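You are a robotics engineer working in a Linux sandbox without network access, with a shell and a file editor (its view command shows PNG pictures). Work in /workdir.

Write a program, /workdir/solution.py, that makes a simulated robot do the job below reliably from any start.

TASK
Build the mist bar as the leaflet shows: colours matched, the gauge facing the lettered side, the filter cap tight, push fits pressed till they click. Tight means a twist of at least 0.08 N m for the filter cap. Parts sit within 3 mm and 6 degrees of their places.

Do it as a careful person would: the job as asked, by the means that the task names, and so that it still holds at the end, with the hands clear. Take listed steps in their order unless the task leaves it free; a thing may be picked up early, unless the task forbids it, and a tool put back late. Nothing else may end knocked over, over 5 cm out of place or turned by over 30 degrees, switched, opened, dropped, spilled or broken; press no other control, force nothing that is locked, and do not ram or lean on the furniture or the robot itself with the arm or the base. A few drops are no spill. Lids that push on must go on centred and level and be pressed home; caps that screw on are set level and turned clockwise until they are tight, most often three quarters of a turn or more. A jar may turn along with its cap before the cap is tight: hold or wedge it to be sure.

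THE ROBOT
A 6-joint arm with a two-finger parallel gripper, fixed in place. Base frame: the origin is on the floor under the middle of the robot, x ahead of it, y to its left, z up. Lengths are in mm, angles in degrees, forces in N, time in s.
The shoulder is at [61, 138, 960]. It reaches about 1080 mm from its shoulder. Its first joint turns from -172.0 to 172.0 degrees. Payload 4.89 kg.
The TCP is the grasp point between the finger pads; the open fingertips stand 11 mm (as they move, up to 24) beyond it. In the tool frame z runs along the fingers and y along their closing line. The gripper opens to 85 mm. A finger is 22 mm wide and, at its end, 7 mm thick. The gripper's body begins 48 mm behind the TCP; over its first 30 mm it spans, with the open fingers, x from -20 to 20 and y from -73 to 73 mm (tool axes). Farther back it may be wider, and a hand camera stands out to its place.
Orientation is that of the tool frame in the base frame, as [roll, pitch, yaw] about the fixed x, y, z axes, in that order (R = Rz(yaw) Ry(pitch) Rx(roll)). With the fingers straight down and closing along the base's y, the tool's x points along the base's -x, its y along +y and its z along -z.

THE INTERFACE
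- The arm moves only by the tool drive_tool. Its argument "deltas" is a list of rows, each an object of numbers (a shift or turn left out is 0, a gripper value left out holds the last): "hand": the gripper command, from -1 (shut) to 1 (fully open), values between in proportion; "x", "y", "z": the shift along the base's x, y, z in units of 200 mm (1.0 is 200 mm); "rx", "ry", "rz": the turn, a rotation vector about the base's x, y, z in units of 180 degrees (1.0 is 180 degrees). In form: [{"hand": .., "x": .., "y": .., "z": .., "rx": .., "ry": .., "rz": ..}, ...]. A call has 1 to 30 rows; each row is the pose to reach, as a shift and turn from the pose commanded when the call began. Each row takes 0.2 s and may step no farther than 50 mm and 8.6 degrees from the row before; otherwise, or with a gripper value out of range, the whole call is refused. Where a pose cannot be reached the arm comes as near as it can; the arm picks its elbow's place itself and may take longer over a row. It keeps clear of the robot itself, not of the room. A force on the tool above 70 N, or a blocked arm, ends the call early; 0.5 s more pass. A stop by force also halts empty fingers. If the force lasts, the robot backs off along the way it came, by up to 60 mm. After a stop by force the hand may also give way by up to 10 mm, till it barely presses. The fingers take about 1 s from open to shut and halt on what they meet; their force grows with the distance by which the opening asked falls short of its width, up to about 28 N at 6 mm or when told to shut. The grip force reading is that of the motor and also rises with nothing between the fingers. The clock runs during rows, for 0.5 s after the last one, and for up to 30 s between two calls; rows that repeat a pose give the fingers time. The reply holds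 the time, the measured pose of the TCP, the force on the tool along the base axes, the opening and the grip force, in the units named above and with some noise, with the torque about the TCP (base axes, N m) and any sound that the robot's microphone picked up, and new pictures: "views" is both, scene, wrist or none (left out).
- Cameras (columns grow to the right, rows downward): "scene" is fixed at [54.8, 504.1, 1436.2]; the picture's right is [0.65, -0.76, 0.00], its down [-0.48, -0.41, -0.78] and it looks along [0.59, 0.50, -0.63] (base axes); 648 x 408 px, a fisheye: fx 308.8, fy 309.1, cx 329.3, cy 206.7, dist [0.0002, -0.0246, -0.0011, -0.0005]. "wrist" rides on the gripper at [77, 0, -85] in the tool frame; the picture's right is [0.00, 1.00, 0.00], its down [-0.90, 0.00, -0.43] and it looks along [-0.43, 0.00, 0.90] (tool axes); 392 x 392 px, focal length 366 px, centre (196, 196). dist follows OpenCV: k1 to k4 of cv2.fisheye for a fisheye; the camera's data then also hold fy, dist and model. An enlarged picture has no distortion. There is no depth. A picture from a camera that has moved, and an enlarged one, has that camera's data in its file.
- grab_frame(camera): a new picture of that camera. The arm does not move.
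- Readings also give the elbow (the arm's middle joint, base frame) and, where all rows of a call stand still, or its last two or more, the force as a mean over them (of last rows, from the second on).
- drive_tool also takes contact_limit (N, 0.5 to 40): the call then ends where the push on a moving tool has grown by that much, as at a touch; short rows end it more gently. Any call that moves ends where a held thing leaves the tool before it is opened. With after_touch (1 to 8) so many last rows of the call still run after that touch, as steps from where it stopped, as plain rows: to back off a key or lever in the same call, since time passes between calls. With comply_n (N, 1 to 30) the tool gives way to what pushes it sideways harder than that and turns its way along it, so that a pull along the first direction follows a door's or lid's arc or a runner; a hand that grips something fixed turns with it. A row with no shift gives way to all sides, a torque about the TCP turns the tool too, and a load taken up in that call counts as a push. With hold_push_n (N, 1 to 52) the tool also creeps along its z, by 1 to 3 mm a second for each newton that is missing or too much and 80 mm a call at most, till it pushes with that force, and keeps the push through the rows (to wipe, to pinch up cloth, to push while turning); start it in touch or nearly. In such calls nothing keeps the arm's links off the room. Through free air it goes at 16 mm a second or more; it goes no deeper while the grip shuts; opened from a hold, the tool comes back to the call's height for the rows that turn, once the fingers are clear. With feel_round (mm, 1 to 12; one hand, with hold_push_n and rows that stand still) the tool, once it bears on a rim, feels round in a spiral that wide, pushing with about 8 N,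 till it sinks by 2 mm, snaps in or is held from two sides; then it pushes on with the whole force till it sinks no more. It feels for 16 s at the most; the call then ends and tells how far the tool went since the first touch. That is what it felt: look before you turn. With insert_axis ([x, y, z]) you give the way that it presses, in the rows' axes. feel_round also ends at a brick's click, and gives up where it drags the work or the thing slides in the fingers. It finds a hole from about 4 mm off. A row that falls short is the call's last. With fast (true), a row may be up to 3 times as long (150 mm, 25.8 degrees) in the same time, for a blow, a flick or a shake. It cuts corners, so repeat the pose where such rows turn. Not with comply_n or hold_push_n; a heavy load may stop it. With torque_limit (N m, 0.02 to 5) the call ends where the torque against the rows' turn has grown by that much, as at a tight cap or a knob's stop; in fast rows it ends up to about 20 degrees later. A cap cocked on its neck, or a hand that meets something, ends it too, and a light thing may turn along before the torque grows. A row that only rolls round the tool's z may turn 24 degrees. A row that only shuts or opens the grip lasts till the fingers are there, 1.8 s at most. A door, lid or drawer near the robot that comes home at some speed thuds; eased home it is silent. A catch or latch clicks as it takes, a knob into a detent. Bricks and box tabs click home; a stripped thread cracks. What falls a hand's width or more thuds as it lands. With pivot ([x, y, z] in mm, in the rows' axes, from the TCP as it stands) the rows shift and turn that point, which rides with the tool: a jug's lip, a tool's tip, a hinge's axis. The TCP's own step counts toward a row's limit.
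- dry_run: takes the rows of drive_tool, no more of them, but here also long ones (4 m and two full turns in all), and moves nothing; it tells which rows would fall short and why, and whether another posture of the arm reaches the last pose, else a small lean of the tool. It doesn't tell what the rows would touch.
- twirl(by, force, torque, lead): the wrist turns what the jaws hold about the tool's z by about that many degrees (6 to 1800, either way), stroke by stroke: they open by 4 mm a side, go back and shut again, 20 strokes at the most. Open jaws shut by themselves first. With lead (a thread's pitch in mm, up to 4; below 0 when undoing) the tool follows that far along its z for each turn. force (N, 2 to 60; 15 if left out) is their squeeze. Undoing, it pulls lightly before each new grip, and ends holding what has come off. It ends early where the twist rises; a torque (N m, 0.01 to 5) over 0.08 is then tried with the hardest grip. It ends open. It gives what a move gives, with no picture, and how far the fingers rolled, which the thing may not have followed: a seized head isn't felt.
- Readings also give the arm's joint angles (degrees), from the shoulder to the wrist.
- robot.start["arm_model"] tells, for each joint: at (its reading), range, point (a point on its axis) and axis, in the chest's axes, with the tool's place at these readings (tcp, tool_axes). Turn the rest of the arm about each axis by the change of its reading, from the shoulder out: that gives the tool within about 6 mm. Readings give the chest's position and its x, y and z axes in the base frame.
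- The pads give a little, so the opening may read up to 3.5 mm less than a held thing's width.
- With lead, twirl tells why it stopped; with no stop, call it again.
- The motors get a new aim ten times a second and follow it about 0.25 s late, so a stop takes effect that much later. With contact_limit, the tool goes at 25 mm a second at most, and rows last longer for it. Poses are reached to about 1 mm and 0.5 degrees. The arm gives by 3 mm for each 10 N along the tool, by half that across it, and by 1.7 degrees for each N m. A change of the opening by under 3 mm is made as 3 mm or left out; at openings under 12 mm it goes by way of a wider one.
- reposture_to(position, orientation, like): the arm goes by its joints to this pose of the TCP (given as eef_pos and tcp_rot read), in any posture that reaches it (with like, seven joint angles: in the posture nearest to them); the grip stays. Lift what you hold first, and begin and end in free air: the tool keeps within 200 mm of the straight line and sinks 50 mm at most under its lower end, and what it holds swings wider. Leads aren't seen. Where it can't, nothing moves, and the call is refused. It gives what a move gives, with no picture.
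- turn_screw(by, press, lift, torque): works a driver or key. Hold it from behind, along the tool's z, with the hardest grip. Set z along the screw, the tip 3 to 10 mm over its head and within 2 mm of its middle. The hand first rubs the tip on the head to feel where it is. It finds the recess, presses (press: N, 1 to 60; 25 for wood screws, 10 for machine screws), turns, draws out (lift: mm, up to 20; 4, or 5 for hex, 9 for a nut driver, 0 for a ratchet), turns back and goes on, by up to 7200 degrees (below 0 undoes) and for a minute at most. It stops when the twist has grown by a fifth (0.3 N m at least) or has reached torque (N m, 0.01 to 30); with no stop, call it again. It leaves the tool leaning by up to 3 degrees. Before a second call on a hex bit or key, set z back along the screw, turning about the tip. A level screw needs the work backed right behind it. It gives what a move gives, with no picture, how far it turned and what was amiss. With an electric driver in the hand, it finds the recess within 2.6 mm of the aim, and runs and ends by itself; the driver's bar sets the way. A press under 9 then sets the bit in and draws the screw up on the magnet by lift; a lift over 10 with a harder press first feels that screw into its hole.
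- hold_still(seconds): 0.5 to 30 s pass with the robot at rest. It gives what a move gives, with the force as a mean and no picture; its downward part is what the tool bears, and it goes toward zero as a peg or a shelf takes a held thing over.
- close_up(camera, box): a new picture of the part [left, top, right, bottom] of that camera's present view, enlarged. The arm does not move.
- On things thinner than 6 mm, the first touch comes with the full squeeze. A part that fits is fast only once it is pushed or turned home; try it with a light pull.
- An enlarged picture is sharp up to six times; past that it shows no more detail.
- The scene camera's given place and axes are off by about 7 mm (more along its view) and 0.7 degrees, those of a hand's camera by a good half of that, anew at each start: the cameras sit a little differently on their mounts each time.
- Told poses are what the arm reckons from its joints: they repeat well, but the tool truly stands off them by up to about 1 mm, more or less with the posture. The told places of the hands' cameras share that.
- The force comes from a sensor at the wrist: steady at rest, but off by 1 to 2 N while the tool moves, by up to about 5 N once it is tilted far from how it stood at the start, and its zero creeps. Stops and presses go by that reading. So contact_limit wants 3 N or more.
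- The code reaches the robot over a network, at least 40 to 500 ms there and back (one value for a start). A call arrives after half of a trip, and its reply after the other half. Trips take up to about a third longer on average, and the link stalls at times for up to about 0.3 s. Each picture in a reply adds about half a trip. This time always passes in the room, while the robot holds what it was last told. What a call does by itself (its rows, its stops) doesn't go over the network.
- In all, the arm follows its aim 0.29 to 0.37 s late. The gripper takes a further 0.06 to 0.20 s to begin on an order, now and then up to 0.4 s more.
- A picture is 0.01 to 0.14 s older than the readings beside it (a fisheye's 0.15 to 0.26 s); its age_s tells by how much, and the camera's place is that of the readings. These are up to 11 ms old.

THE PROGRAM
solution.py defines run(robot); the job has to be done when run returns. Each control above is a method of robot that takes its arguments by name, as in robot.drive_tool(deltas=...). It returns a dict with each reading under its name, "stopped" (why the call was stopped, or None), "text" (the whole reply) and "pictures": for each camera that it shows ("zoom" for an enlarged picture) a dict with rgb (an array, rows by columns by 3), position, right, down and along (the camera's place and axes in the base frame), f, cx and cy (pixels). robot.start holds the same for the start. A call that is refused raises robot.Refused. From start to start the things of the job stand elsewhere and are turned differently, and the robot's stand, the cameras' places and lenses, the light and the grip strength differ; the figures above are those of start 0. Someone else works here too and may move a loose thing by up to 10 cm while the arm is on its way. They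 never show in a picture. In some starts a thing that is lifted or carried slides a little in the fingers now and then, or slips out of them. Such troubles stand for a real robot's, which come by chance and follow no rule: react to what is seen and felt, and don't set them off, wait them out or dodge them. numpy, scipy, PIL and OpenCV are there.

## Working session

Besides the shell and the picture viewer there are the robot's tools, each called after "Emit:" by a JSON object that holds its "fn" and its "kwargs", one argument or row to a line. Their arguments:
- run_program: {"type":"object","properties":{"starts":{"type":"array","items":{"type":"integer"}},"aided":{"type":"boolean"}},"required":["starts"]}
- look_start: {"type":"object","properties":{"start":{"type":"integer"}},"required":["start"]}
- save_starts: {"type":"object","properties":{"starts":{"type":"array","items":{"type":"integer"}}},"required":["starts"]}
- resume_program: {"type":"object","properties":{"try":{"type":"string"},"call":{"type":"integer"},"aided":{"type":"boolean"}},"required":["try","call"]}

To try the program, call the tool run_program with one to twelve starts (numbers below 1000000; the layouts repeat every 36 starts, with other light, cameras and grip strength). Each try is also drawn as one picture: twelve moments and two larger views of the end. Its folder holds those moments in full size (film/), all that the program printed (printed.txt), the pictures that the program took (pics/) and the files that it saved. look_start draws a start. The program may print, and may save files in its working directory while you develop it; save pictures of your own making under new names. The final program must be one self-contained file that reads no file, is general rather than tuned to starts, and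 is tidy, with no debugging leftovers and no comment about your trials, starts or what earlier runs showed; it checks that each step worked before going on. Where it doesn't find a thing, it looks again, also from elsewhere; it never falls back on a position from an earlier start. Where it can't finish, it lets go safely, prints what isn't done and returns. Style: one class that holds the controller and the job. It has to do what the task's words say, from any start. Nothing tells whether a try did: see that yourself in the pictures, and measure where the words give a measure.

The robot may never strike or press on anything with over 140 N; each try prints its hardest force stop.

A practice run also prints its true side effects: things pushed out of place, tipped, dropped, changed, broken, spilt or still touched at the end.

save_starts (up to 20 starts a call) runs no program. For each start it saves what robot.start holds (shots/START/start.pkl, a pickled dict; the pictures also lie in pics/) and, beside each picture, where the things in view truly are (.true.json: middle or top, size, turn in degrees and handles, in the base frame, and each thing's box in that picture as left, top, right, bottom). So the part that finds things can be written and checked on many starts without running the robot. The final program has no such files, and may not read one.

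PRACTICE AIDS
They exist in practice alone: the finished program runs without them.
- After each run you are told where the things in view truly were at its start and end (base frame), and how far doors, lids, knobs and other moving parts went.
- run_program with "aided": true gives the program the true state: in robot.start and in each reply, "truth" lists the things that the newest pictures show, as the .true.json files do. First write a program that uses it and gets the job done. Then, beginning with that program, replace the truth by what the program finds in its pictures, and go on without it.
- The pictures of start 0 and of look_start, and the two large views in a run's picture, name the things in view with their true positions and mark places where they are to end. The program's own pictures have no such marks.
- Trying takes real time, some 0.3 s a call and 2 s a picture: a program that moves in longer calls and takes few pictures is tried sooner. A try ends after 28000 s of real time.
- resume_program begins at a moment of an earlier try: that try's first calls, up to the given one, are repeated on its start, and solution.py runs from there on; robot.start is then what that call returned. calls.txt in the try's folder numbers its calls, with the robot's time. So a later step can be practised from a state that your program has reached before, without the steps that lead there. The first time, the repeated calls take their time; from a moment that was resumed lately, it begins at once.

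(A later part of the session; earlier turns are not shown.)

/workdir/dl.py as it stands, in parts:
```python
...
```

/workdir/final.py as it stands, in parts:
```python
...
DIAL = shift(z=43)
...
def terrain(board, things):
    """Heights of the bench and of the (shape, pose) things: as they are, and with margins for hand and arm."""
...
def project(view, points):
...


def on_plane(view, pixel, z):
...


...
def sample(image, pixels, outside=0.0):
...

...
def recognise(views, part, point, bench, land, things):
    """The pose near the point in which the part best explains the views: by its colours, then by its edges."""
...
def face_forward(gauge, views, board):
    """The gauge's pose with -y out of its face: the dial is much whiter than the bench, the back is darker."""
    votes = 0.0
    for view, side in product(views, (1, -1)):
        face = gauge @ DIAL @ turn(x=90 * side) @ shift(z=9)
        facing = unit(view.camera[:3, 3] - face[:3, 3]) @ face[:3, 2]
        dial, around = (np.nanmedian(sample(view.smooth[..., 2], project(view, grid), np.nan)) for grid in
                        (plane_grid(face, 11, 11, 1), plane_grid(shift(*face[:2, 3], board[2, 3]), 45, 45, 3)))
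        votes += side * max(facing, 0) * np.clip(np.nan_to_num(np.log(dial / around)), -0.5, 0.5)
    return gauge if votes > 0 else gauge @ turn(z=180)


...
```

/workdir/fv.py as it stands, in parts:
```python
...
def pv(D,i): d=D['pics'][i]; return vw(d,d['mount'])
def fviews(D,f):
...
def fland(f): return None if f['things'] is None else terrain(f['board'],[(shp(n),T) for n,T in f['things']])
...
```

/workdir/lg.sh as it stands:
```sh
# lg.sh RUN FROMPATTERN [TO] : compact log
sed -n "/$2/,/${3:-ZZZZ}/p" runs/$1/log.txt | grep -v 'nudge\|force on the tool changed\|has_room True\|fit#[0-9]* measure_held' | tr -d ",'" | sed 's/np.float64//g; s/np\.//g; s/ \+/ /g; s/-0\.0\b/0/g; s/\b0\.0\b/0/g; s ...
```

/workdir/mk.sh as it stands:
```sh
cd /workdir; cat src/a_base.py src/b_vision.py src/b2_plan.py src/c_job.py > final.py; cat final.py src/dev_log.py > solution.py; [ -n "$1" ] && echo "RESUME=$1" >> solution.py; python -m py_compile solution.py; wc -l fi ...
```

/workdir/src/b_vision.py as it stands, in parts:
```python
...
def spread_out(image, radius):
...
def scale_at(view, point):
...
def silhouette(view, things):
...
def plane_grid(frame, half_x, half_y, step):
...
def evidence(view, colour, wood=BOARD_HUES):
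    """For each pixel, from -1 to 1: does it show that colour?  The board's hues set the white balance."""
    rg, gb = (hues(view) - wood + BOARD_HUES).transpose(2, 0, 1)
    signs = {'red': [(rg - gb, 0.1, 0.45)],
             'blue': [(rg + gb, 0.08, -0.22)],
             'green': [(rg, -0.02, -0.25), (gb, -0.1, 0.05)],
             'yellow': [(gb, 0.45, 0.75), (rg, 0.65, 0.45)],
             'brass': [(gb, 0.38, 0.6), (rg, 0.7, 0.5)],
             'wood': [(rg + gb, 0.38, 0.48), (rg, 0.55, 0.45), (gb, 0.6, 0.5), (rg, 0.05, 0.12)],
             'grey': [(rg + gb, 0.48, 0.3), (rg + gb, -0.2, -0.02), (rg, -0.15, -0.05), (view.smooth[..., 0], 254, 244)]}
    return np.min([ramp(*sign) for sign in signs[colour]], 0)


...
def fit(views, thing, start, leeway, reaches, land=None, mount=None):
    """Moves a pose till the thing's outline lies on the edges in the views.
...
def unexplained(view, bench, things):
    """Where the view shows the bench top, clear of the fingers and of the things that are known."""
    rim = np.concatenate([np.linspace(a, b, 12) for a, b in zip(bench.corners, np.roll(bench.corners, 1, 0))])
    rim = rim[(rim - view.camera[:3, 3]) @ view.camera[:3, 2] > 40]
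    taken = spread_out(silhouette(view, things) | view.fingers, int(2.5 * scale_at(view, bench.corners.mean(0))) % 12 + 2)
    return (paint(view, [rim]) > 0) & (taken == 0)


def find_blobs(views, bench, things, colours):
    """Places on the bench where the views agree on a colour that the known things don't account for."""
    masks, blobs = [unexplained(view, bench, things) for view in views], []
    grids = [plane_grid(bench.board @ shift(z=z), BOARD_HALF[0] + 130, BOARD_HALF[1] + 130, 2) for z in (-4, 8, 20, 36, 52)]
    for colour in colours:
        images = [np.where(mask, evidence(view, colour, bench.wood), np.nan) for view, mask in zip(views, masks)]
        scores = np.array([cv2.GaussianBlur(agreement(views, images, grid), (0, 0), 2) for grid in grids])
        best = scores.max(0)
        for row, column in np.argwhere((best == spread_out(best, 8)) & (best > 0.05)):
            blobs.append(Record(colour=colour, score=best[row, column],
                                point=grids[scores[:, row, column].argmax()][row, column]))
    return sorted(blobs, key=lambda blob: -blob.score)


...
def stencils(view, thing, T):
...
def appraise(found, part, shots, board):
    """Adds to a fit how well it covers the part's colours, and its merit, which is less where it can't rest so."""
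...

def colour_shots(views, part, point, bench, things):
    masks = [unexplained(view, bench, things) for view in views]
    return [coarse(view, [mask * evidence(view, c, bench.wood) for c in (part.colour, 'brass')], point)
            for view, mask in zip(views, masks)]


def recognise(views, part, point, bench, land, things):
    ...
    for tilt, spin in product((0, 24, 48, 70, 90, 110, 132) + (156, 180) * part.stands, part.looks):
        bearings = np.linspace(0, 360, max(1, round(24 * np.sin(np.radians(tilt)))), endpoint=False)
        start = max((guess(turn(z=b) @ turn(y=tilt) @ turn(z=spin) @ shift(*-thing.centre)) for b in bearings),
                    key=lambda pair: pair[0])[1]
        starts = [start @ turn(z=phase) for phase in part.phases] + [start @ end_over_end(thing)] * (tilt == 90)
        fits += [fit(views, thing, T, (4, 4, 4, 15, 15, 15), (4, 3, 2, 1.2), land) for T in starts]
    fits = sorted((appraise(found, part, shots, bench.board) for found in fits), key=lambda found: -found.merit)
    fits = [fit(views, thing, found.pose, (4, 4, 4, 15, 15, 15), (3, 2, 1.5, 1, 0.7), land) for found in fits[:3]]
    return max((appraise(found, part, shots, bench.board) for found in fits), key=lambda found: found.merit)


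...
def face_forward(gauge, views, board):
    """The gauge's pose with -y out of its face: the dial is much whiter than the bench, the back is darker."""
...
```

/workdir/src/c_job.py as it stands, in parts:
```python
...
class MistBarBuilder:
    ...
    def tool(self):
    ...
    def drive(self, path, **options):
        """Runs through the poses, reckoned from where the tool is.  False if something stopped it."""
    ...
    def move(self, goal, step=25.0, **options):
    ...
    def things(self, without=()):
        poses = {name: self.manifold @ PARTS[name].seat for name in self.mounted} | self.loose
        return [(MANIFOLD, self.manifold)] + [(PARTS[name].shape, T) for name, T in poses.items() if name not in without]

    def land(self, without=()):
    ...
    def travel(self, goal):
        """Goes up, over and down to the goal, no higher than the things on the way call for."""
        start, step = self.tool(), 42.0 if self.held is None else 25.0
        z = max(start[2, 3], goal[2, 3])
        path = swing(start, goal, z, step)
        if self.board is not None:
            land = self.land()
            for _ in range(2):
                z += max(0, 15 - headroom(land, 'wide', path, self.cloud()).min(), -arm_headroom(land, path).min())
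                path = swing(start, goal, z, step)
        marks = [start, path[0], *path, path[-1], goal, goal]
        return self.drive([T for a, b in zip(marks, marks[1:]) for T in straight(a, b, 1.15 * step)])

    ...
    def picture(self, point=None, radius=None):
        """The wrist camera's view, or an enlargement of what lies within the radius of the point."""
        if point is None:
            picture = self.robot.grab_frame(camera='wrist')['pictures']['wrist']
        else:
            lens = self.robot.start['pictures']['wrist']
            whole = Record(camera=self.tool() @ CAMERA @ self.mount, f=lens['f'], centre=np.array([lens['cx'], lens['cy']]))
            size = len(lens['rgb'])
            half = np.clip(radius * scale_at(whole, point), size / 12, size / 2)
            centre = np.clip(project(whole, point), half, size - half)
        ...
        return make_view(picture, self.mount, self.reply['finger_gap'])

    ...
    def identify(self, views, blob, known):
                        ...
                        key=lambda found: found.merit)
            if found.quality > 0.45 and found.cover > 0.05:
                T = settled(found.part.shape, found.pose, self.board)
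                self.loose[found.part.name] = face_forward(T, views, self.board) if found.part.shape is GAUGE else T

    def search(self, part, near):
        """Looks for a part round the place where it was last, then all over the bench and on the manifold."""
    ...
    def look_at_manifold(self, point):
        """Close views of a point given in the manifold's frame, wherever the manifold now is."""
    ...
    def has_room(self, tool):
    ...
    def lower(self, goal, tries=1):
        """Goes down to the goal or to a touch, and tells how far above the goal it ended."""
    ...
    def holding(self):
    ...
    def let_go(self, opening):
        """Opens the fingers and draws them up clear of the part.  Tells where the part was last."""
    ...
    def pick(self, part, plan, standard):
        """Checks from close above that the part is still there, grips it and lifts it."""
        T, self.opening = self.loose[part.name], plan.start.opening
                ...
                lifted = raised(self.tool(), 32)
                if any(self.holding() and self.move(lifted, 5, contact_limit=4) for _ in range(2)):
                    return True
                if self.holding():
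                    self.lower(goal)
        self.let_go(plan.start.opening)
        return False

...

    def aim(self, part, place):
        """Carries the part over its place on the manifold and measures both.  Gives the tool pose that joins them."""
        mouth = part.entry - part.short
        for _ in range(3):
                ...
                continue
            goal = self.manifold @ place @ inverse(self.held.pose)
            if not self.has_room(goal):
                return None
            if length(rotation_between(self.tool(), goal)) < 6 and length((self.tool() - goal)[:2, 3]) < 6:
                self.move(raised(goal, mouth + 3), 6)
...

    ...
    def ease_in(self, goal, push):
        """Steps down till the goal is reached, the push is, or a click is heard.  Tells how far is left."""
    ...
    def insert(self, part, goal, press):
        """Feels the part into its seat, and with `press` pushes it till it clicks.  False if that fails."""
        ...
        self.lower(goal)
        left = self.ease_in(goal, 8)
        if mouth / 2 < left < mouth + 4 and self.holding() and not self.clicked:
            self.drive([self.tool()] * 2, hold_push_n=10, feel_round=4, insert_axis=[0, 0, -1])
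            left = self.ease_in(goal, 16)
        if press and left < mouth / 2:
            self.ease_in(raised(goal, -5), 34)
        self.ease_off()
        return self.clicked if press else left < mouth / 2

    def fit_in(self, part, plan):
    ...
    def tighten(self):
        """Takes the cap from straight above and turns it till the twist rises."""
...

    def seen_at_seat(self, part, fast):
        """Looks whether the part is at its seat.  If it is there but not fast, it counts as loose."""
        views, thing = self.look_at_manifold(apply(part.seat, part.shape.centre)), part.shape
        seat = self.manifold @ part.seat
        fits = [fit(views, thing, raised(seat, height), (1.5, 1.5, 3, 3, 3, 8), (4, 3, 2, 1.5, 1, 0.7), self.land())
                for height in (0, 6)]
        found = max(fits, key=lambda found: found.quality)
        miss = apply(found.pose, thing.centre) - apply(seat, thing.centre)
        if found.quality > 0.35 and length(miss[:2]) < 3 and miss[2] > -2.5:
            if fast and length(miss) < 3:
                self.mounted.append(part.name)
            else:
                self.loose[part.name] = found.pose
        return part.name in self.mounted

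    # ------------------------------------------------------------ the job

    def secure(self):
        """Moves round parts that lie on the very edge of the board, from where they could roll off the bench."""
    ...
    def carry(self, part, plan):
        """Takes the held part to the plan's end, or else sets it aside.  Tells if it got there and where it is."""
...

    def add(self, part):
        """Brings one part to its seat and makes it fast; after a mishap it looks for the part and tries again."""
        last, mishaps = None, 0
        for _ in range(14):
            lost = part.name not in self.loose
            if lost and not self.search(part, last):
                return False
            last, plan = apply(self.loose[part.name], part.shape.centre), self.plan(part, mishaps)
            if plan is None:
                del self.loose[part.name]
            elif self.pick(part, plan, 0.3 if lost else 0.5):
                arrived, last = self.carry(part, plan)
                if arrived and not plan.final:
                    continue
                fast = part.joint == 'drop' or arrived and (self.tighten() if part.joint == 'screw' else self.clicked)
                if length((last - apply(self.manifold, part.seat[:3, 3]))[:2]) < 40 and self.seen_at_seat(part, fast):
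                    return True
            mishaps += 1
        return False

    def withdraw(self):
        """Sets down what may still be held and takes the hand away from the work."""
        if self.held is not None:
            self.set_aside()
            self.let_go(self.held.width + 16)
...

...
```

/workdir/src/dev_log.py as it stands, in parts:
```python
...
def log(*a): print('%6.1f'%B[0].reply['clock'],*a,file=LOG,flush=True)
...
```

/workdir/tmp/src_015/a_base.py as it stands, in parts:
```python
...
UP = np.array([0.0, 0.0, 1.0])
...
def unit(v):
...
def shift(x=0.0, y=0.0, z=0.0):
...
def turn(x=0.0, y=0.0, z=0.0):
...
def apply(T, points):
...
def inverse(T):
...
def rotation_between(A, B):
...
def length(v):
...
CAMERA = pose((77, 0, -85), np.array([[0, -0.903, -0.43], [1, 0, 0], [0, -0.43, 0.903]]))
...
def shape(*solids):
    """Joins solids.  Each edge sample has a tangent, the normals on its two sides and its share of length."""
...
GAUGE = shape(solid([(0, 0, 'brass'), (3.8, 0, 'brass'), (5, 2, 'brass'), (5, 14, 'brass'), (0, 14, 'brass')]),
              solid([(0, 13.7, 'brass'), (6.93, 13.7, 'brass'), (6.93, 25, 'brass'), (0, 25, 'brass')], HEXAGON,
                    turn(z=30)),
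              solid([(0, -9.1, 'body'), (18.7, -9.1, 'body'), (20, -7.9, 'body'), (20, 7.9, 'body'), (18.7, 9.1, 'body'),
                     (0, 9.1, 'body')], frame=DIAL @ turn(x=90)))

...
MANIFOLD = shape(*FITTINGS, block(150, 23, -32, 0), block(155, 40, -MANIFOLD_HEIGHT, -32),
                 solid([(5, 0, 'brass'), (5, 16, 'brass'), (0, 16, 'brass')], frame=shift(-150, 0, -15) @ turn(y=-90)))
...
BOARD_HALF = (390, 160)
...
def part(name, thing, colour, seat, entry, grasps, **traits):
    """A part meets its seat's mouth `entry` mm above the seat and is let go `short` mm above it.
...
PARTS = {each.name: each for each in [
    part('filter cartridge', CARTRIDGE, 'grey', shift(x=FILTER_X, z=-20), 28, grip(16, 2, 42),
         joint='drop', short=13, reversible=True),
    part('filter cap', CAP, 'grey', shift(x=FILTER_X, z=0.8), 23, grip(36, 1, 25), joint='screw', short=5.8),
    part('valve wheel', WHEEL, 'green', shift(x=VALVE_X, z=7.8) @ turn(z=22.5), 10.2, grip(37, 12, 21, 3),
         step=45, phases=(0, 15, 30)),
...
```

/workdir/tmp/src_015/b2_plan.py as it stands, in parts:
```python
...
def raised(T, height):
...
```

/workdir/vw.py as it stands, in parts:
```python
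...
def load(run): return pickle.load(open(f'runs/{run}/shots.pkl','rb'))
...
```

```bash
cd /workdir && sh lg.sh 019_start229 'plan gauge' | grep -v ' rec \|track_manifold' | head -120
```

```text
1317.2 [458] plan gauge tilt 38>52 w40 cost2.0/13.7 open 5656 port
1336.1 fit#70 pick gauge q0.91 s199 d [0 -0.3 -0.1] rot [0 0 -0.2]
1339.9 [463] lower (0.2 F [1.4 2.3 1.0] gap 56.3)
1341.8 call 465 drive_tool stopped in row 7: the held thing left the tool; the commanded pose is now the measured one F [-0.6 1.3 1.1] gap 5
1347.9 [467] pick gauge False
1370.4 [474] search gauge True
1370.4 [474] plan gauge tilt 30>60 w40 cost2.0/15.3 open 4956 port
1387.5 fit#71 pick gauge q0.90 s205 d [0.3 -0.1 -0.1] rot [0 0 -0.1]
1391.6 [479] lower (0.3 F [1.6 2.2 1.4] gap 49.3)
1396.4 [481] pick gauge True
1403.3 [483] measure_held (True_ #72 q0 0.86 best [0] [(0.86)] tip [-0.5 -0.8 0.1] rot [0 0.2 -0.3])
1409.2 [487] lower (10.8 F [0.2 -0.5 -0.5] gap 39.9)
1412.2 [489] ease_in 10.7
1412.2 call 490 drive_tool .0 106.4 187.6 37.0 -52.8]|elbow: [378.9 62.9 1234.0]|joints allow a turn about the tools z of: [220.0 -120.0]|th
1416.1 [490] ease_in -2.5
1416.1 [490] insert gauge True
1416.1 [490] fit_in gauge True
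1420.4 [492] carry gauge (True left at [125.8 -1.2 18.1])
1420.4 [492] carry gauge (True array([643.02678232 451.97630479 788.18695031]))
1420.4 [492] plan gauge tilt 0>0 w18 cost1.4/5.8 open 3434 final
1427.9 fit#74 pick gauge q0.80 s146 d [-0.6 -1.0 0] rot [0 0 0.3]
1432.7 [496] lower (0 F [2.3 0.9 2.2] gap 34.3)
1438.4 [500] lower (-0.9 F [-0.7 -1.1 1.9] gap 17.8)
1442.1 [502] pick gauge False
1942.8 [662] search gauge True
1942.8 [662] plan gauge tilt 0>0 w18 cost1.5/5.8 open 3434 final
1952.1 fit#75 pick gauge q0.91 s146 d [-0.2 -0.3 0] rot [0 0 0]
1956.7 [666] lower (-0.4 F [2.3 1.1 1.8] gap 33.9)
1962.4 [669] pick gauge True
1972.1 [672] measure_held (True_ #76 q0 0.77 best [2] [(0.78)] tip [0.1 -1.3 0.4] rot [0.3 0.2 -0.6])
1978.6 [676] lower (1.5 F [-0.2 0.3 0.8] gap 17.8)
1983.1 [679] ease_in 1.2
1986.2 call 682 drive_tool heard: snap F [-4.1 -0.2 18.6] gap 17.8
1987.7 [682] ease_in 5.3
1992.3 [685] insert gauge True
1992.3 [685] fit_in gauge True
1995.9 [687] carry gauge (True left at [124.5 -0.1 17.8])
1995.9 [687] carry gauge (True array([641.98315142 452.50363592 787.85929656]))
2012.2 fit#79 seen_at_seat gauge q0.76 s341 d [-0.2 0.1 0.3] rot [0.2 0.4 -0.1]
2012.2 fit#80 seen_at_seat gauge q0.76 s341 d [-0.2 0.1 -5.7] rot [0.2 0.4 -0.1]
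2012.2 [692] seen_at_seat gauge True
2012.2 [692] add gauge True
2015.3 end cpu 252
```

```bash
cd /workdir && sh lg.sh 019_start228 'plan gauge' | grep -v ' rec \|track_manifold' | head -90
```

```text
 965.9 [379] plan gauge tilt 0>0 w40 cost1.8/19.4 open 5656 halt [366.2 675.8 740.8 108.9 90.0]
 992.9 fit#63 pick gauge q0.80 s242 d [-0.7 0.3 -0.1] rot [0 0 0.3]
 996.3 [384] lower (-0.1 F [1.2 -0.2 1.5] gap 56.4)
1000.3 [386] pick gauge True
1005.6 [388] measure_held (True_ #64 q0 0.81 best [0] [(0.81)] tip [-0.5 0 0.1] rot [0.1 0 -0.3])
1010.5 [391] lower (3.3 F [1.2 0.5 2.0] gap 40.1)
1010.5 [391] lay_down True
1013.6 [393] carry gauge (True left at [-298.3 -128.1 -28.2])
1013.6 [393] carry gauge (True array([396.24983956 686.47935488 741.05539057]))
1013.6 [393] plan gauge tilt 37>52 w40 cost1.8/13.5 open 5656 port
1023.8 fit#65 pick gauge q0.91 s199 d [0.3 -0.3 0] rot [0 0 0.1]
1027.1 [397] lower (-0.4 F [2.0 -0.7 2.8] gap 56.4)
1031.1 [399] pick gauge True
1039.4 [402] measure_held (True_ #66 q0 0.88 best [0] [(0.88)] tip [0 -0.4 -0.1] rot [0 0.4 -0.1])
1044.1 [406] lower (9.8 F [0.1 -0.3 0.1] gap 40.1)
1048.0 [409] ease_in 9.5
1048.0 call 410 drive_tool FEEL the tool went since the first touch: [-1.0 -0.6 -2.7]
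1068.9 [413] ease_in 5.6
1071.5 [415] insert gauge True
1071.5 [415] fit_in gauge True
1071.5 call 416 drive_tool heard: thud F [-1.8 -1.3 -0.9] gap 56.4
1075.2 [417] carry gauge (True left at [125.0 -0.8 26.8])
1075.2 [417] carry gauge (True array([753.29726095 425.90495465 796.59904516]))
1075.2 [417] plan gauge tilt 0>0 w18 cost1.4/5.6 open 3434 final
1082.2 fit#68 pick gauge q0.12 s156 d [4.1 -3.7 0] rot [0 0 8.3]
1082.2 [419] pick gauge False
1138.2 [442] search gauge True
1138.2 [442] plan gauge tilt 0>0 w40 cost2.6/18.4 open 5656 halt [560.2 511.9 740.9 48.2 90.0]
1163.0 fit#69 pick gauge q0.65 s227 d [-0.1 1.1 0] rot [0 0 0]
1166.0 [447] lower (0.1 F [1.6 1.3 1.0] gap 56.4)
1170.1 [449] pick gauge True
1175.6 [451] measure_held (True_ #70 q0 0.74 best [0] [(0.74)] tip [-0.3 0.1 0.2] rot [-0.1 0.1 0.8])
1180.4 [454] lower (3.4 F [1.5 1.5 1.3] gap 39.5)
1180.4 [454] lay_down True
1183.2 [456] carry gauge (True left at [-89.9 -110.6 -28.3])
1183.2 [456] carry gauge (True array([537.13368113 533.25362641 741.3356866 ]))
1183.2 [456] plan gauge tilt 51>38 w40 cost1.9/11.6 open 5649 final
1190.4 fit#71 pick gauge q0.77 s231 d [-0.4 0.1 -0.1] rot [0 0 0.6]
1193.8 [460] lower (0.2 F [1.2 2.1 0.2] gap 56.4)
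1197.8 [462] pick gauge True
1206.1 [465] measure_held (True_ #72 q0 0.89 best [2] [(0.9)] tip [-1.1 -1.0 0.5] rot [2.1 -1.0 -0.8])
1211.2 [469] lower (1.1 F [2.3 -0.6 0.7] gap 40.1)
1216.5 [473] ease_in 0.7
1219.1 call 476 drive_tool heard: snap F [0.8 0.9 16.4] gap 40.1
1220.4 [476] ease_in 4.1
1224.4 [479] insert gauge True
1224.4 [479] fit_in gauge True
1227.7 [481] carry gauge (True left at [125.2 1.6 17.0])
1227.7 [481] carry gauge (True array([755.78296738 428.76306404 786.83762166]))
1240.8 fit#75 seen_at_seat gauge q0.70 s336 d [0 0.2 0.1] rot [0.3 0.7 -0.6]
1240.8 fit#76 seen_at_seat gauge q0.70 s336 d [0 0.2 -5.9] rot [0.3 0.7 -0.6]
1240.8 [486] seen_at_seat gauge True
1240.8 [486] add gauge True
1243.4 end cpu 139
```

```bash
cd /workdir && cp -r src tmp/src_v3 && python - <<'EOF'
import re
def sub(path, old, new):
    s=open(path).read(); assert s.count(old)==1,(path,old,s.count(old)); open(path,'w').write(s.replace(old,new))
V,J,A,P='src/b_vision.py','src/c_job.py','src/a_base.py','src/b2_plan.py'
# 1 isolation
sub(V,'''def colour_shots(''','''def spill(found, shots):
    """From 0 to 1: how far the part's colour goes on around it, as it does with a patch of something bigger."""
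    around = []
    for small, (image, _) in shots:
        mask = sum(stencils(small, found.part.shape, found.pose)).astype(np.uint8)
        around += list(image[spread_out(mask, 7) > spread_out(mask, 2)])
    return min(1 + sum(around) / (1 + len(around)), 1)


def colour_shots(''')
sub(V,'''    return max((appraise(found, part, shots, bench.board) for found in fits), key=lambda found: found.merit)
''','''    best = max((appraise(found, part, shots, bench.board) for found in fits), key=lambda found: found.merit)
    best.sound = best.quality - 0.25 * spill(best, shots) > 0.45 and best.cover > 0.05
    return best
''')
sub(J,'''            if found.quality > 0.45 and found.cover > 0.05:
''','''            if found.sound:
''')
# 2 pick
sub(J,'''        """Checks from close above that the part is still there, grips it and lifts it."""''',
'''        """Checks from close above that the part is still there, grips it and lifts it, unless it is stuck."""''')
sub(J,'''                if any(self.holding() and self.move(lifted, 5, contact_limit=4) for _ in range(2)):
                    return True
                if self.holding():
                    self.lower(goal)
        self.let_go(plan.start.opening)
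''','''                if any(self.holding() and self.move(lifted, 5, contact_limit=limit) for limit in (4, 7)):
                    return True
                if self.holding():
                    self.lower(goal)
                    self.loose[part.name] = found.pose
        self.let_go(plan.start.opening)
''')
# 3 insert
sub(J,'''        left = self.ease_in(goal, 8)
        if mouth / 2 < left < mouth + 4 and self.holding() and not self.clicked:
            self.drive([self.tool()] * 2, hold_push_n=10, feel_round=4, insert_axis=[0, 0, -1])
            left = self.ease_in(goal, 16)
''','''        left = self.ease_in(goal, 8 if press else 6)
        if mouth / 2 < left < mouth + 4 and self.holding() and not self.clicked:
            self.drive([self.tool()] * 2, hold_push_n=10 if press else 6, feel_round=4, insert_axis=[0, 0, -1])
            left = self.ease_in(goal, 16 if press else 6)
''')
sub(J,'''        return self.clicked if press else left < mouth / 2
''','''        return self.clicked if press else left < 3
''')
# 4 offsets
sub(J,'''    def aim(self, part, place):
        """Carries the part over its place on the manifold and measures both.  Gives the tool pose that joins them."""
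''','''    def aim(self, part, place, beyond):
        """Carries the part over its place on the manifold and measures both.  Gives the tool pose that joins them.

        The camera judges depth least well, so the aim can be set `beyond` the place by so much.
        """
''')
sub(J,'''            goal = self.manifold @ place @ inverse(self.held.pose)
            if not self.has_room(goal):
''','''            goal = self.manifold @ place @ inverse(self.held.pose)
            goal[:3, 3] += beyond * unit(np.cross(goal[:3, 1], UP))
            if not self.has_room(goal):
''')
sub(J,'''        for _ in range(2):
            goal = self.aim(part, place)
''','''        for beyond in (0, 1.3, -1.3):
            goal = self.aim(part, place, beyond)
''')
# 5 seat check
s=open(J).read()
a=s.index('    def seen_at_seat('); b=s.index('    # ------------------------------------------------------------ the job')
s=s[:a]+'''    def seen_at_seat(self, part, fast):
        """Looks whether the part is at its seat.  If it is there, but not fast or askew, it counts as loose."""
        self.loose.pop(part.name, None)
        views, thing = self.look_at_manifold(apply(part.seat, part.shape.centre)), part.shape
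        seat, faced = self.manifold @ part.seat, thing is GAUGE
        starts = [raised(seat, z) @ turn(z=spin) for z in (0, 6) for spin in (range(0, 180, 20) if faced else [0])]
        found = max((fit(views, thing, T, (1.5, 1.5, 3, 3, 3, 8), (4, 3, 2, 1.5, 1, 0.7), self.land()) for T in starts),
                    key=lambda found: found.quality)
        T = face_forward(found.pose, views, self.board) if faced else found.pose
        miss = apply(T, thing.centre) - apply(seat, thing.centre)
        if found.quality > 0.35 and length(miss[:2]) < 3 and miss[2] > -2.5:
            if fast and length(miss) < 3 and not (faced and length(rotation_between(seat, T)) > 5):
                self.mounted.append(part.name)
            else:
                self.loose[part.name] = T
        return part.name in self.mounted

'''+s[b:]
a=s.index('    def add(self'); b=s.index('    def withdraw(')
s=s[:a]+'''    def add(self, part):
        """Brings one part to its seat and makes it fast; after a mishap it looks for the part and tries again."""
        last, mishaps, self.clicked = None, 0, False
        for _ in range(14):
            lost = part.name not in self.loose
            if lost and not self.search(part, last):
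                return False
            last, plan = apply(self.loose[part.name], part.shape.centre), self.plan(part, mishaps)
            if plan is None:
                del self.loose[part.name]
            if plan and self.pick(part, plan, 0.3 if lost else 0.5):
                placed, last = self.carry(part, plan)
                if placed and not plan.final:
                    continue
            else:
                placed = part.name in self.loose
            if length((last - apply(self.manifold, part.seat[:3, 3]))[:2]) < 40:
                fast = part.joint == 'drop' or placed and (self.tighten() if part.joint == 'screw' else self.clicked)
                if self.seen_at_seat(part, fast):
                    return True
            mishaps += 1
        return False

'''+s[b:]
open(J,'w').write(s)
EOF
sh mk.sh; awk 'length>120{print FILENAME":"FNR": "length}' src/a_base.py src/b_vision.py src/b2_plan.py src/c_job.py
```

```text
1438 final.py
src/a_base.py:249: 121
src/b_vision.py:128: 121
src/b_vision.py:307: 122
src/b_vision.py:314: 124
src/c_job.py:52: 121
src/c_job.py:88: 124
```

```bash
cd /workdir && python - <<'EOF'
def sub(path, old, new):
    s=open(path).read(); assert s.count(old)==1,(path,old,s.count(old)); open(path,'w').write(s.replace(old,new))
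V,J,A,P='src/b_vision.py','src/c_job.py','src/a_base.py','src/b2_plan.py'
sub(A,'''(20, -7.9, 'body'), (20, 7.9, 'body'), (18.7, 9.1, 'body'),
                     (0, 9.1, 'body')]''','''(20, -7.9, 'body'), (20, 7.9, 'body'),
                     (18.7, 9.1, 'body'), (0, 9.1, 'body')]''')
sub(V,'''(rg, -0.15, -0.05), (view.smooth[..., 0], 254, 244)]}''','''(rg, -0.15, -0.05),
                      (view.smooth[..., 0], 254, 244)]}''')
sub(V,'''    taken = spread_out(silhouette(view, things) | view.fingers, int(2.5 * scale_at(view, bench.corners.mean(0))) % 12 + 2)
''','''    margin = 2 + int(np.clip(2.5 * scale_at(view, bench.corners.mean(0)), 0, 11))
    taken = spread_out(silhouette(view, things) | view.fingers, margin)
''')
sub(V,'''    grids = [plane_grid(bench.board @ shift(z=z), BOARD_HALF[0] + 130, BOARD_HALF[1] + 130, 2) for z in (-4, 8, 20, 36, 52)]
''','''    grids = [plane_grid(bench.board @ shift(z=z), *np.add(BOARD_HALF, 130), 2) for z in (-4, 8, 20, 36, 52)]
''')
sub(J,'''        return [(MANIFOLD, self.manifold)] + [(PARTS[name].shape, T) for name, T in poses.items() if name not in without]
''','''        parts = [(PARTS[name].shape, T) for name, T in poses.items() if name not in without]
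        return [(MANIFOLD, self.manifold)] + parts
''')
sub(J,'''            whole = Record(camera=self.tool() @ CAMERA @ self.mount, f=lens['f'], centre=np.array([lens['cx'], lens['cy']]))
''','''            whole = Record(camera=self.tool() @ CAMERA @ self.mount, f=lens['f'], centre=(lens['cx'], lens['cy']))
''')
EOF
python - <<'EOF'
import sys; sys.path.insert(0,'/workdir')
import os; os.chdir('/workdir')
from fv import *
import collections
c=collections.Counter()
for d in sorted(glob.glob('runs/019_*'))[:4]:
    D=pickle.load(open(d+'/data.pkl','rb')); S=D['states'][min(D['states'])]
    for i in range(12,46):
        v=pv(D,i); s=2.5*scale_at(v,S['bench'].corners.mean(0)); c[(int(s)%12+2, 2+int(np.clip(s,0,11)))]+=1
print(sorted(c.items()))
EOF
```

```text
[((2, 13), 3), ((3, 3), 13), ((3, 13), 2), ((4, 4), 23), ((4, 13), 1), ((5, 5), 1), ((5, 13), 1), ((6, 2), 1), ((6, 6), 2), ((6, 13), 2), ((7, 7), 9), ((7, 13), 3), ((8, 8), 13), ((9, 9), 17), ((10, 10), 13), ((11, 11), 9), ((12, 12), 9), ((13, 13), 14)]
```

```bash
cd /workdir && python - <<'EOF'
def sub(path, old, new):
    s=open(path).read(); assert s.count(old)==1,(path,old,s.count(old)); open(path,'w').write(s.replace(old,new))
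V='src/b_vision.py'
sub(V,'''    margin = 2 + int(np.clip(2.5 * scale_at(view, bench.corners.mean(0)), 0, 11))
    taken = spread_out(silhouette(view, things) | view.fingers, margin)
''','''    scale = scale_at(view, on_plane(view, view.size / 2, bench.board[2, 3]))
    taken = spread_out(silhouette(view, things) | view.fingers, 2 + int(2.5 * scale))
''')
EOF
sh mk.sh; awk 'length>120{print FILENAME":"FNR": "length}' final.py; cat fv.py | head -30
cat > t19.py <<'EOF'
from fv import *
from multiprocessing import Pool
cv2.setNumThreads(1)
def one(d):
    D=pickle.load(open(d+'/data.pkl','rb')); S=D['states'][min(D['states'])]
    G={}; out=[]
    for l in open(d+'/log.txt'):
        if 'get_bearings (' in l and d[-3:]!='229': break
        if 'add filter cartridge' in l and d[-3:]!='229': break
        m=re.search(r'rec (.*) q([\d.]+) c(\S+) m(\S+) (\[.*?\]) .* pics (.*)',l)
        if m: G.setdefault(m[6],[]).append((int(m[4]),m[1],float(m[2]),eval(m[5])))
    things=[(MANIFOLD,S['manifold'])]; land=terrain(S['board'],things)
    for pics,g in G.items():
        m,n,q,c=max(g)
        if q<0.35: continue
        V=[pv(D,i) for i in eval(pics)]; p=PARTS[n]; P=np.array(c)
        f=recognise(V,p,P,S['bench'],land,things); h=spill(f,colour_shots(V,p,P,S['bench'],things))
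        out.append((d[-3:],n,q,round(f.quality,2),round(float(f.cover),2),round(float(h),2),bool(f.sound),pics))
    return out
if __name__=='__main__':
    R=sum(Pool(2).map(one,sys.argv[1:]),[])
    for r in sorted(R,key=lambda r:r[3]-0.25*r[5])[:14]: print(*r)
    print(len(R))
EOF
time python t19.py runs/019_start229 runs/019_start228 2>&1 | cut -c1-200 | tail -20
```

```text
1441 final.py
# fv.py RUN:fit,fit ... : draw logged fits
exec(open('/workdir/dl.py').read())
def shp(n): return PARTS[n].shape if n in PARTS else globals()[n]
def loadrun(r): return pickle.load(open(glob.glob('runs/%s*/data.pkl'%r if '_' in r else 'runs/*_start%s/data.pkl'%r)[-1],'rb'))
def pv(D,i): d=D['pics'][i]; return vw(d,d['mount'])
def fviews(D,f):
    V=[]
    for i,c,m in zip(f['ids'],f['cams'],f['masks']):
        v=pv(D,i); v.camera=c; v.fingers=cv2.imdecode(m,0); V.append(v)
    return V
def fland(f): return None if f['things'] is None else terrain(f['board'],[(shp(n),T) for n,T in f['things']])
if __name__=='__main__':
    ims=[];lab=[]
    for a in sys.argv[2:]:
        r,ks=a.split(':'); D=loadrun(r)
        for k in ks.split(','):
            if k[0]=='p': ims.append(cv2.resize(pv(D,int(k[1:])).rgb,None,fx=2,fy=2)); lab.append(r[-3:]+' '+k); continue
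            f=D['fits'][int(k)]
            for v in fviews(D,f): ims.append(draw(v,shp(f['thing']),f['pose'],2,fland(f))); lab.append('%s #%s %s q%.2f'%(r[-3:],k,f['who'],f['q']))
    size=int(sys.argv[1]); grid(ims,cols=min(len(ims),1800//size),size=size,labels=lab)
229 gauge 0.37 0.17 0.99 0.8 False [147, 148]
229 gauge 0.42 0.3 0.98 0.87 False [155, 156]
229 filter cartridge 0.41 0.37 0.96 0.96 False [42, 43]
229 filter cartridge 0.56 0.43 0.96 0.92 False [26, 27]
229 filter cartridge 0.37 0.4 0.78 0.68 False [70, 71]
229 filter cartridge 0.43 0.47 0.95 0.6 False [56, 57]
229 filter cartridge 0.55 0.55 0.97 0.86 False [52, 53]
229 gauge 0.73 0.74 0.44 0.57 True [203, 204]
229 yellow riser 0.74 0.66 0.85 0.03 True [36, 37]
228 gauge 0.66 0.66 0.71 0.02 True [22, 23]
229 gauge 0.66 0.66 0.72 0.01 True [20, 21]
229 filter cap 0.66 0.68 0.59 0.0 True [22, 23]
229 gauge 0.68 0.68 0.7 0.0 True [130, 131]
228 filter cap 0.69 0.7 0.56 0.01 True [20, 21]
29
real	0m24.701s
user	0m36.399s
sys	0m0.254s
```

```bash
cd /workdir && cat > t20.py <<'EOF'
from fv import *
import time
for d in sorted(glob.glob('runs/01[459]_*')):
    try: D=pickle.load(open(d+'/data.pkl','rb'))
    except Exception: continue
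    if 'built' not in open(d+'/printed.txt').read(): continue
    f=[f for f in D['fits'] if f['who']=='seen_at_seat' and f['thing']=='gauge'][-2]; V=fviews(D,f); seat=f['start']; land=fland(f); t=time.time()
    fits=[fit(V,GAUGE,raised(seat,z)@turn(z=s),(1.5,1.5,3,3,3,8),(4,3,2,1.5,1,0.7),land) for z in (0,6) for s in range(0,180,20)]
    b=max(fits,key=lambda f:f.quality); T=face_forward(b.pose,V,f['board'])
    print(d[-3:],round(b.quality,2),np.round(rotation_between(seat,T),1),np.round(apply(T,GAUGE.centre)-apply(seat,GAUGE.centre),1),[round(float(x.quality),2) for x in fits[:9]],round(time.time()-t,1))
EOF
python t20.py 2>&1 | cut -c1-200
```

```text
149 0.8 [-0.3 -0.1 -0.1] [ 0.  -0.1  0.3] [0.8, 0.8, 0.16, 0.2, 0.17, 0.13, 0.18, 0.17, 0.8] 0.8
182 0.85 [ 0.   0.  -0.2] [-0.1 -0.1  0.4] [0.85, 0.85, 0.2, 0.21, 0.13, 0.16, 0.17, 0.16, 0.85] 0.8
184 0.75 [-0.3  0.1  0. ] [-0.1 -0.   0.3] [0.75, 0.74, 0.23, 0.24, 0.14, 0.19, 0.23, 0.21, 0.75] 0.8
185 0.76 [-0.1  0.   0.5] [-0.   0.   0.2] [0.76, 0.75, 0.17, 0.21, 0.13, 0.12, 0.13, 0.19, 0.76] 0.8
190 0.75 [0.5 0.5 0.4] [-0.1  0.1  0.2] [0.74, 0.74, 0.21, 0.23, 0.12, 0.12, 0.15, 0.15, 0.75] 0.8
202 0.82 [ 0.1 -0.  -0.4] [ 0.  -0.   0.4] [0.82, 0.82, 0.16, 0.19, 0.1, 0.19, 0.23, 0.2, 0.82] 0.8
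210 0.79 [ 0.  -0.7 -0.4] [0.2 0.1 0.4] [0.79, 0.78, 0.2, 0.25, 0.15, 0.25, 0.26, 0.22, 0.78] 0.8
225 0.78 [-0.3 -0.3 -0.3] [ 0.4 -0.1  0.2] [0.78, 0.78, 0.18, 0.22, 0.11, 0.12, 0.2, 0.21, 0.76] 0.8
227 0.71 [-0.1  0.2  0.4] [-0.1  0.   0.2] [0.71, 0.71, 0.17, 0.21, 0.17, 0.18, 0.19, 0.2, 0.71] 0.8
228 0.7 [-0.   0.5 -0.5] [0.1 0.1 0.1] [0.7, 0.7, 0.15, 0.16, 0.15, 0.09, 0.18, 0.15, 0.7] 0.8
229 0.76 [ 0.2  0.5 -0.1] [-0.2  0.1  0.3] [0.76, 0.76, 0.14, 0.18, 0.13, 0.16, 0.21, 0.14, 0.76] 0.8
231 0.83 [-0.1 -0.5  0. ] [ 0.2 -0.1  0.1] [0.83, 0.83, 0.2, 0.2, 0.15, 0.15, 0.17, 0.12, 0.83] 0.8
232 0.81 [-0.1  0.1  0.2] [0. 0. 0.] [0.81, 0.81, 0.19, 0.2, 0.17, 0.15, 0.14, 0.17, 0.81] 0.8
233 0.8 [ 0.4  0.3 -0.3] [-0.1  0.   0.3] [0.8, 0.79, 0.2, 0.22, 0.15, 0.21, 0.2, 0.21, 0.8] 0.9
234 0.54 [ 0.2 -0.9  0.7] [0.2 0.  0.2] [0.54, 0.26, 0.21, 0.21, 0.22, 0.24, 0.18, 0.22, 0.22] 0.8
235 0.82 [-0.1  0.1  0.6] [-0.1  0.   0.4] [0.82, 0.82, 0.18, 0.25, 0.17, 0.19, 0.23, 0.22, 0.82] 0.8
236 0.76 [0.1 0.7 0.1] [-0.2  0.1  0.3] [0.76, 0.75, 0.17, 0.21, 0.16, 0.18, 0.24, 0.2, 0.76] 0.8
```

```bash
cd /workdir && cat > t21.py <<'EOF'
from fv import *
def votes(gauge,views,board):
    out=[]
    for view, side in product(views, (1, -1)):
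        face = gauge @ DIAL @ turn(x=90 * side) @ shift(z=9)
        facing = unit(view.camera[:3, 3] - face[:3, 3]) @ face[:3, 2]
        dial, around = (np.nanmedian(sample(view.smooth[..., 2], project(view, grid), np.nan)) for grid in
                        (plane_grid(face, 11, 11, 1), plane_grid(shift(*face[:2, 3], board[2, 3]), 45, 45, 3)))
        if facing>0: out.append((side,round(float(facing),2),round(float(side*facing*np.clip(np.nan_to_num(np.log(dial / around)), -0.5, 0.5)),3)))
    return out
for d in sorted(glob.glob('runs/01[459]_*')):
    try: D=pickle.load(open(d+'/data.pkl','rb'))
    except Exception: continue
    if 'built' not in open(d+'/printed.txt').read(): continue
    f=[f for f in D['fits'] if f['who']=='seen_at_seat' and f['thing']=='gauge'][-2]; V=fviews(D,f)
    v=votes(f['pose'],V,f['board']); print(d[-3:],round(sum(x[2] for x in v),2),v)
EOF
python t21.py 2>&1 | cut -c1-200
```

```text
149 0.23 [(1, 0.36, 0.168), (-1, 0.12, 0.06)]
182 0.25 [(1, 0.38, 0.191), (-1, 0.13, 0.063)]
184 0.26 [(1, 0.42, 0.165), (-1, 0.21, 0.095)]
185 0.31 [(1, 0.41, 0.206), (-1, 0.21, 0.105)]
190 0.26 [(1, 0.4, 0.202), (-1, 0.16, 0.056)]
202 0.29 [(1, 0.4, 0.2), (-1, 0.18, 0.09)]
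210 0.35 [(-1, 0.28, 0.142), (1, 0.47, 0.204)]
225 0.2 [(-1, 0.39, 0.196), (1, 0.19, -0.001)]
227 0.33 [(1, 0.43, 0.19), (-1, 0.28, 0.142)]
228 0.21 [(1, 0.38, 0.188), (-1, 0.11, 0.018)]
229 0.33 [(1, 0.41, 0.206), (-1, 0.25, 0.126)]
231 0.19 [(-1, 0.37, 0.186), (1, 0.12, 0.008)]
232 0.22 [(1, 0.39, 0.191), (-1, 0.13, 0.025)]
233 0.21 [(1, 0.36, 0.178), (-1, 0.07, 0.03)]
234 0.1 [(-1, 0.18, 0.088), (-1, 0.06, 0.01)]
235 0.35 [(1, 0.43, 0.215), (-1, 0.27, 0.137)]
236 0.36 [(1, 0.43, 0.216), (-1, 0.29, 0.145)]
```

```bash
cd /workdir && python - <<'EOF'
def sub(path, old, new):
    s=open(path).read(); assert s.count(old)==1,(path,old,s.count(old)); open(path,'w').write(s.replace(old,new))
V,J='src/b_vision.py','src/c_job.py'
sub(V,"    return gauge if votes > 0 else gauge @ turn(z=180)","    return gauge if votes > -0.03 else gauge @ turn(z=180)")
sub(J,"(range(0, 180, 20) if faced else [0])]","(range(-80, 90, 20) if faced else [0])]")
EOF
sh mk.sh; awk 'length>120{print FILENAME":"FNR": "length}' final.py
```

```text
1441 final.py
```

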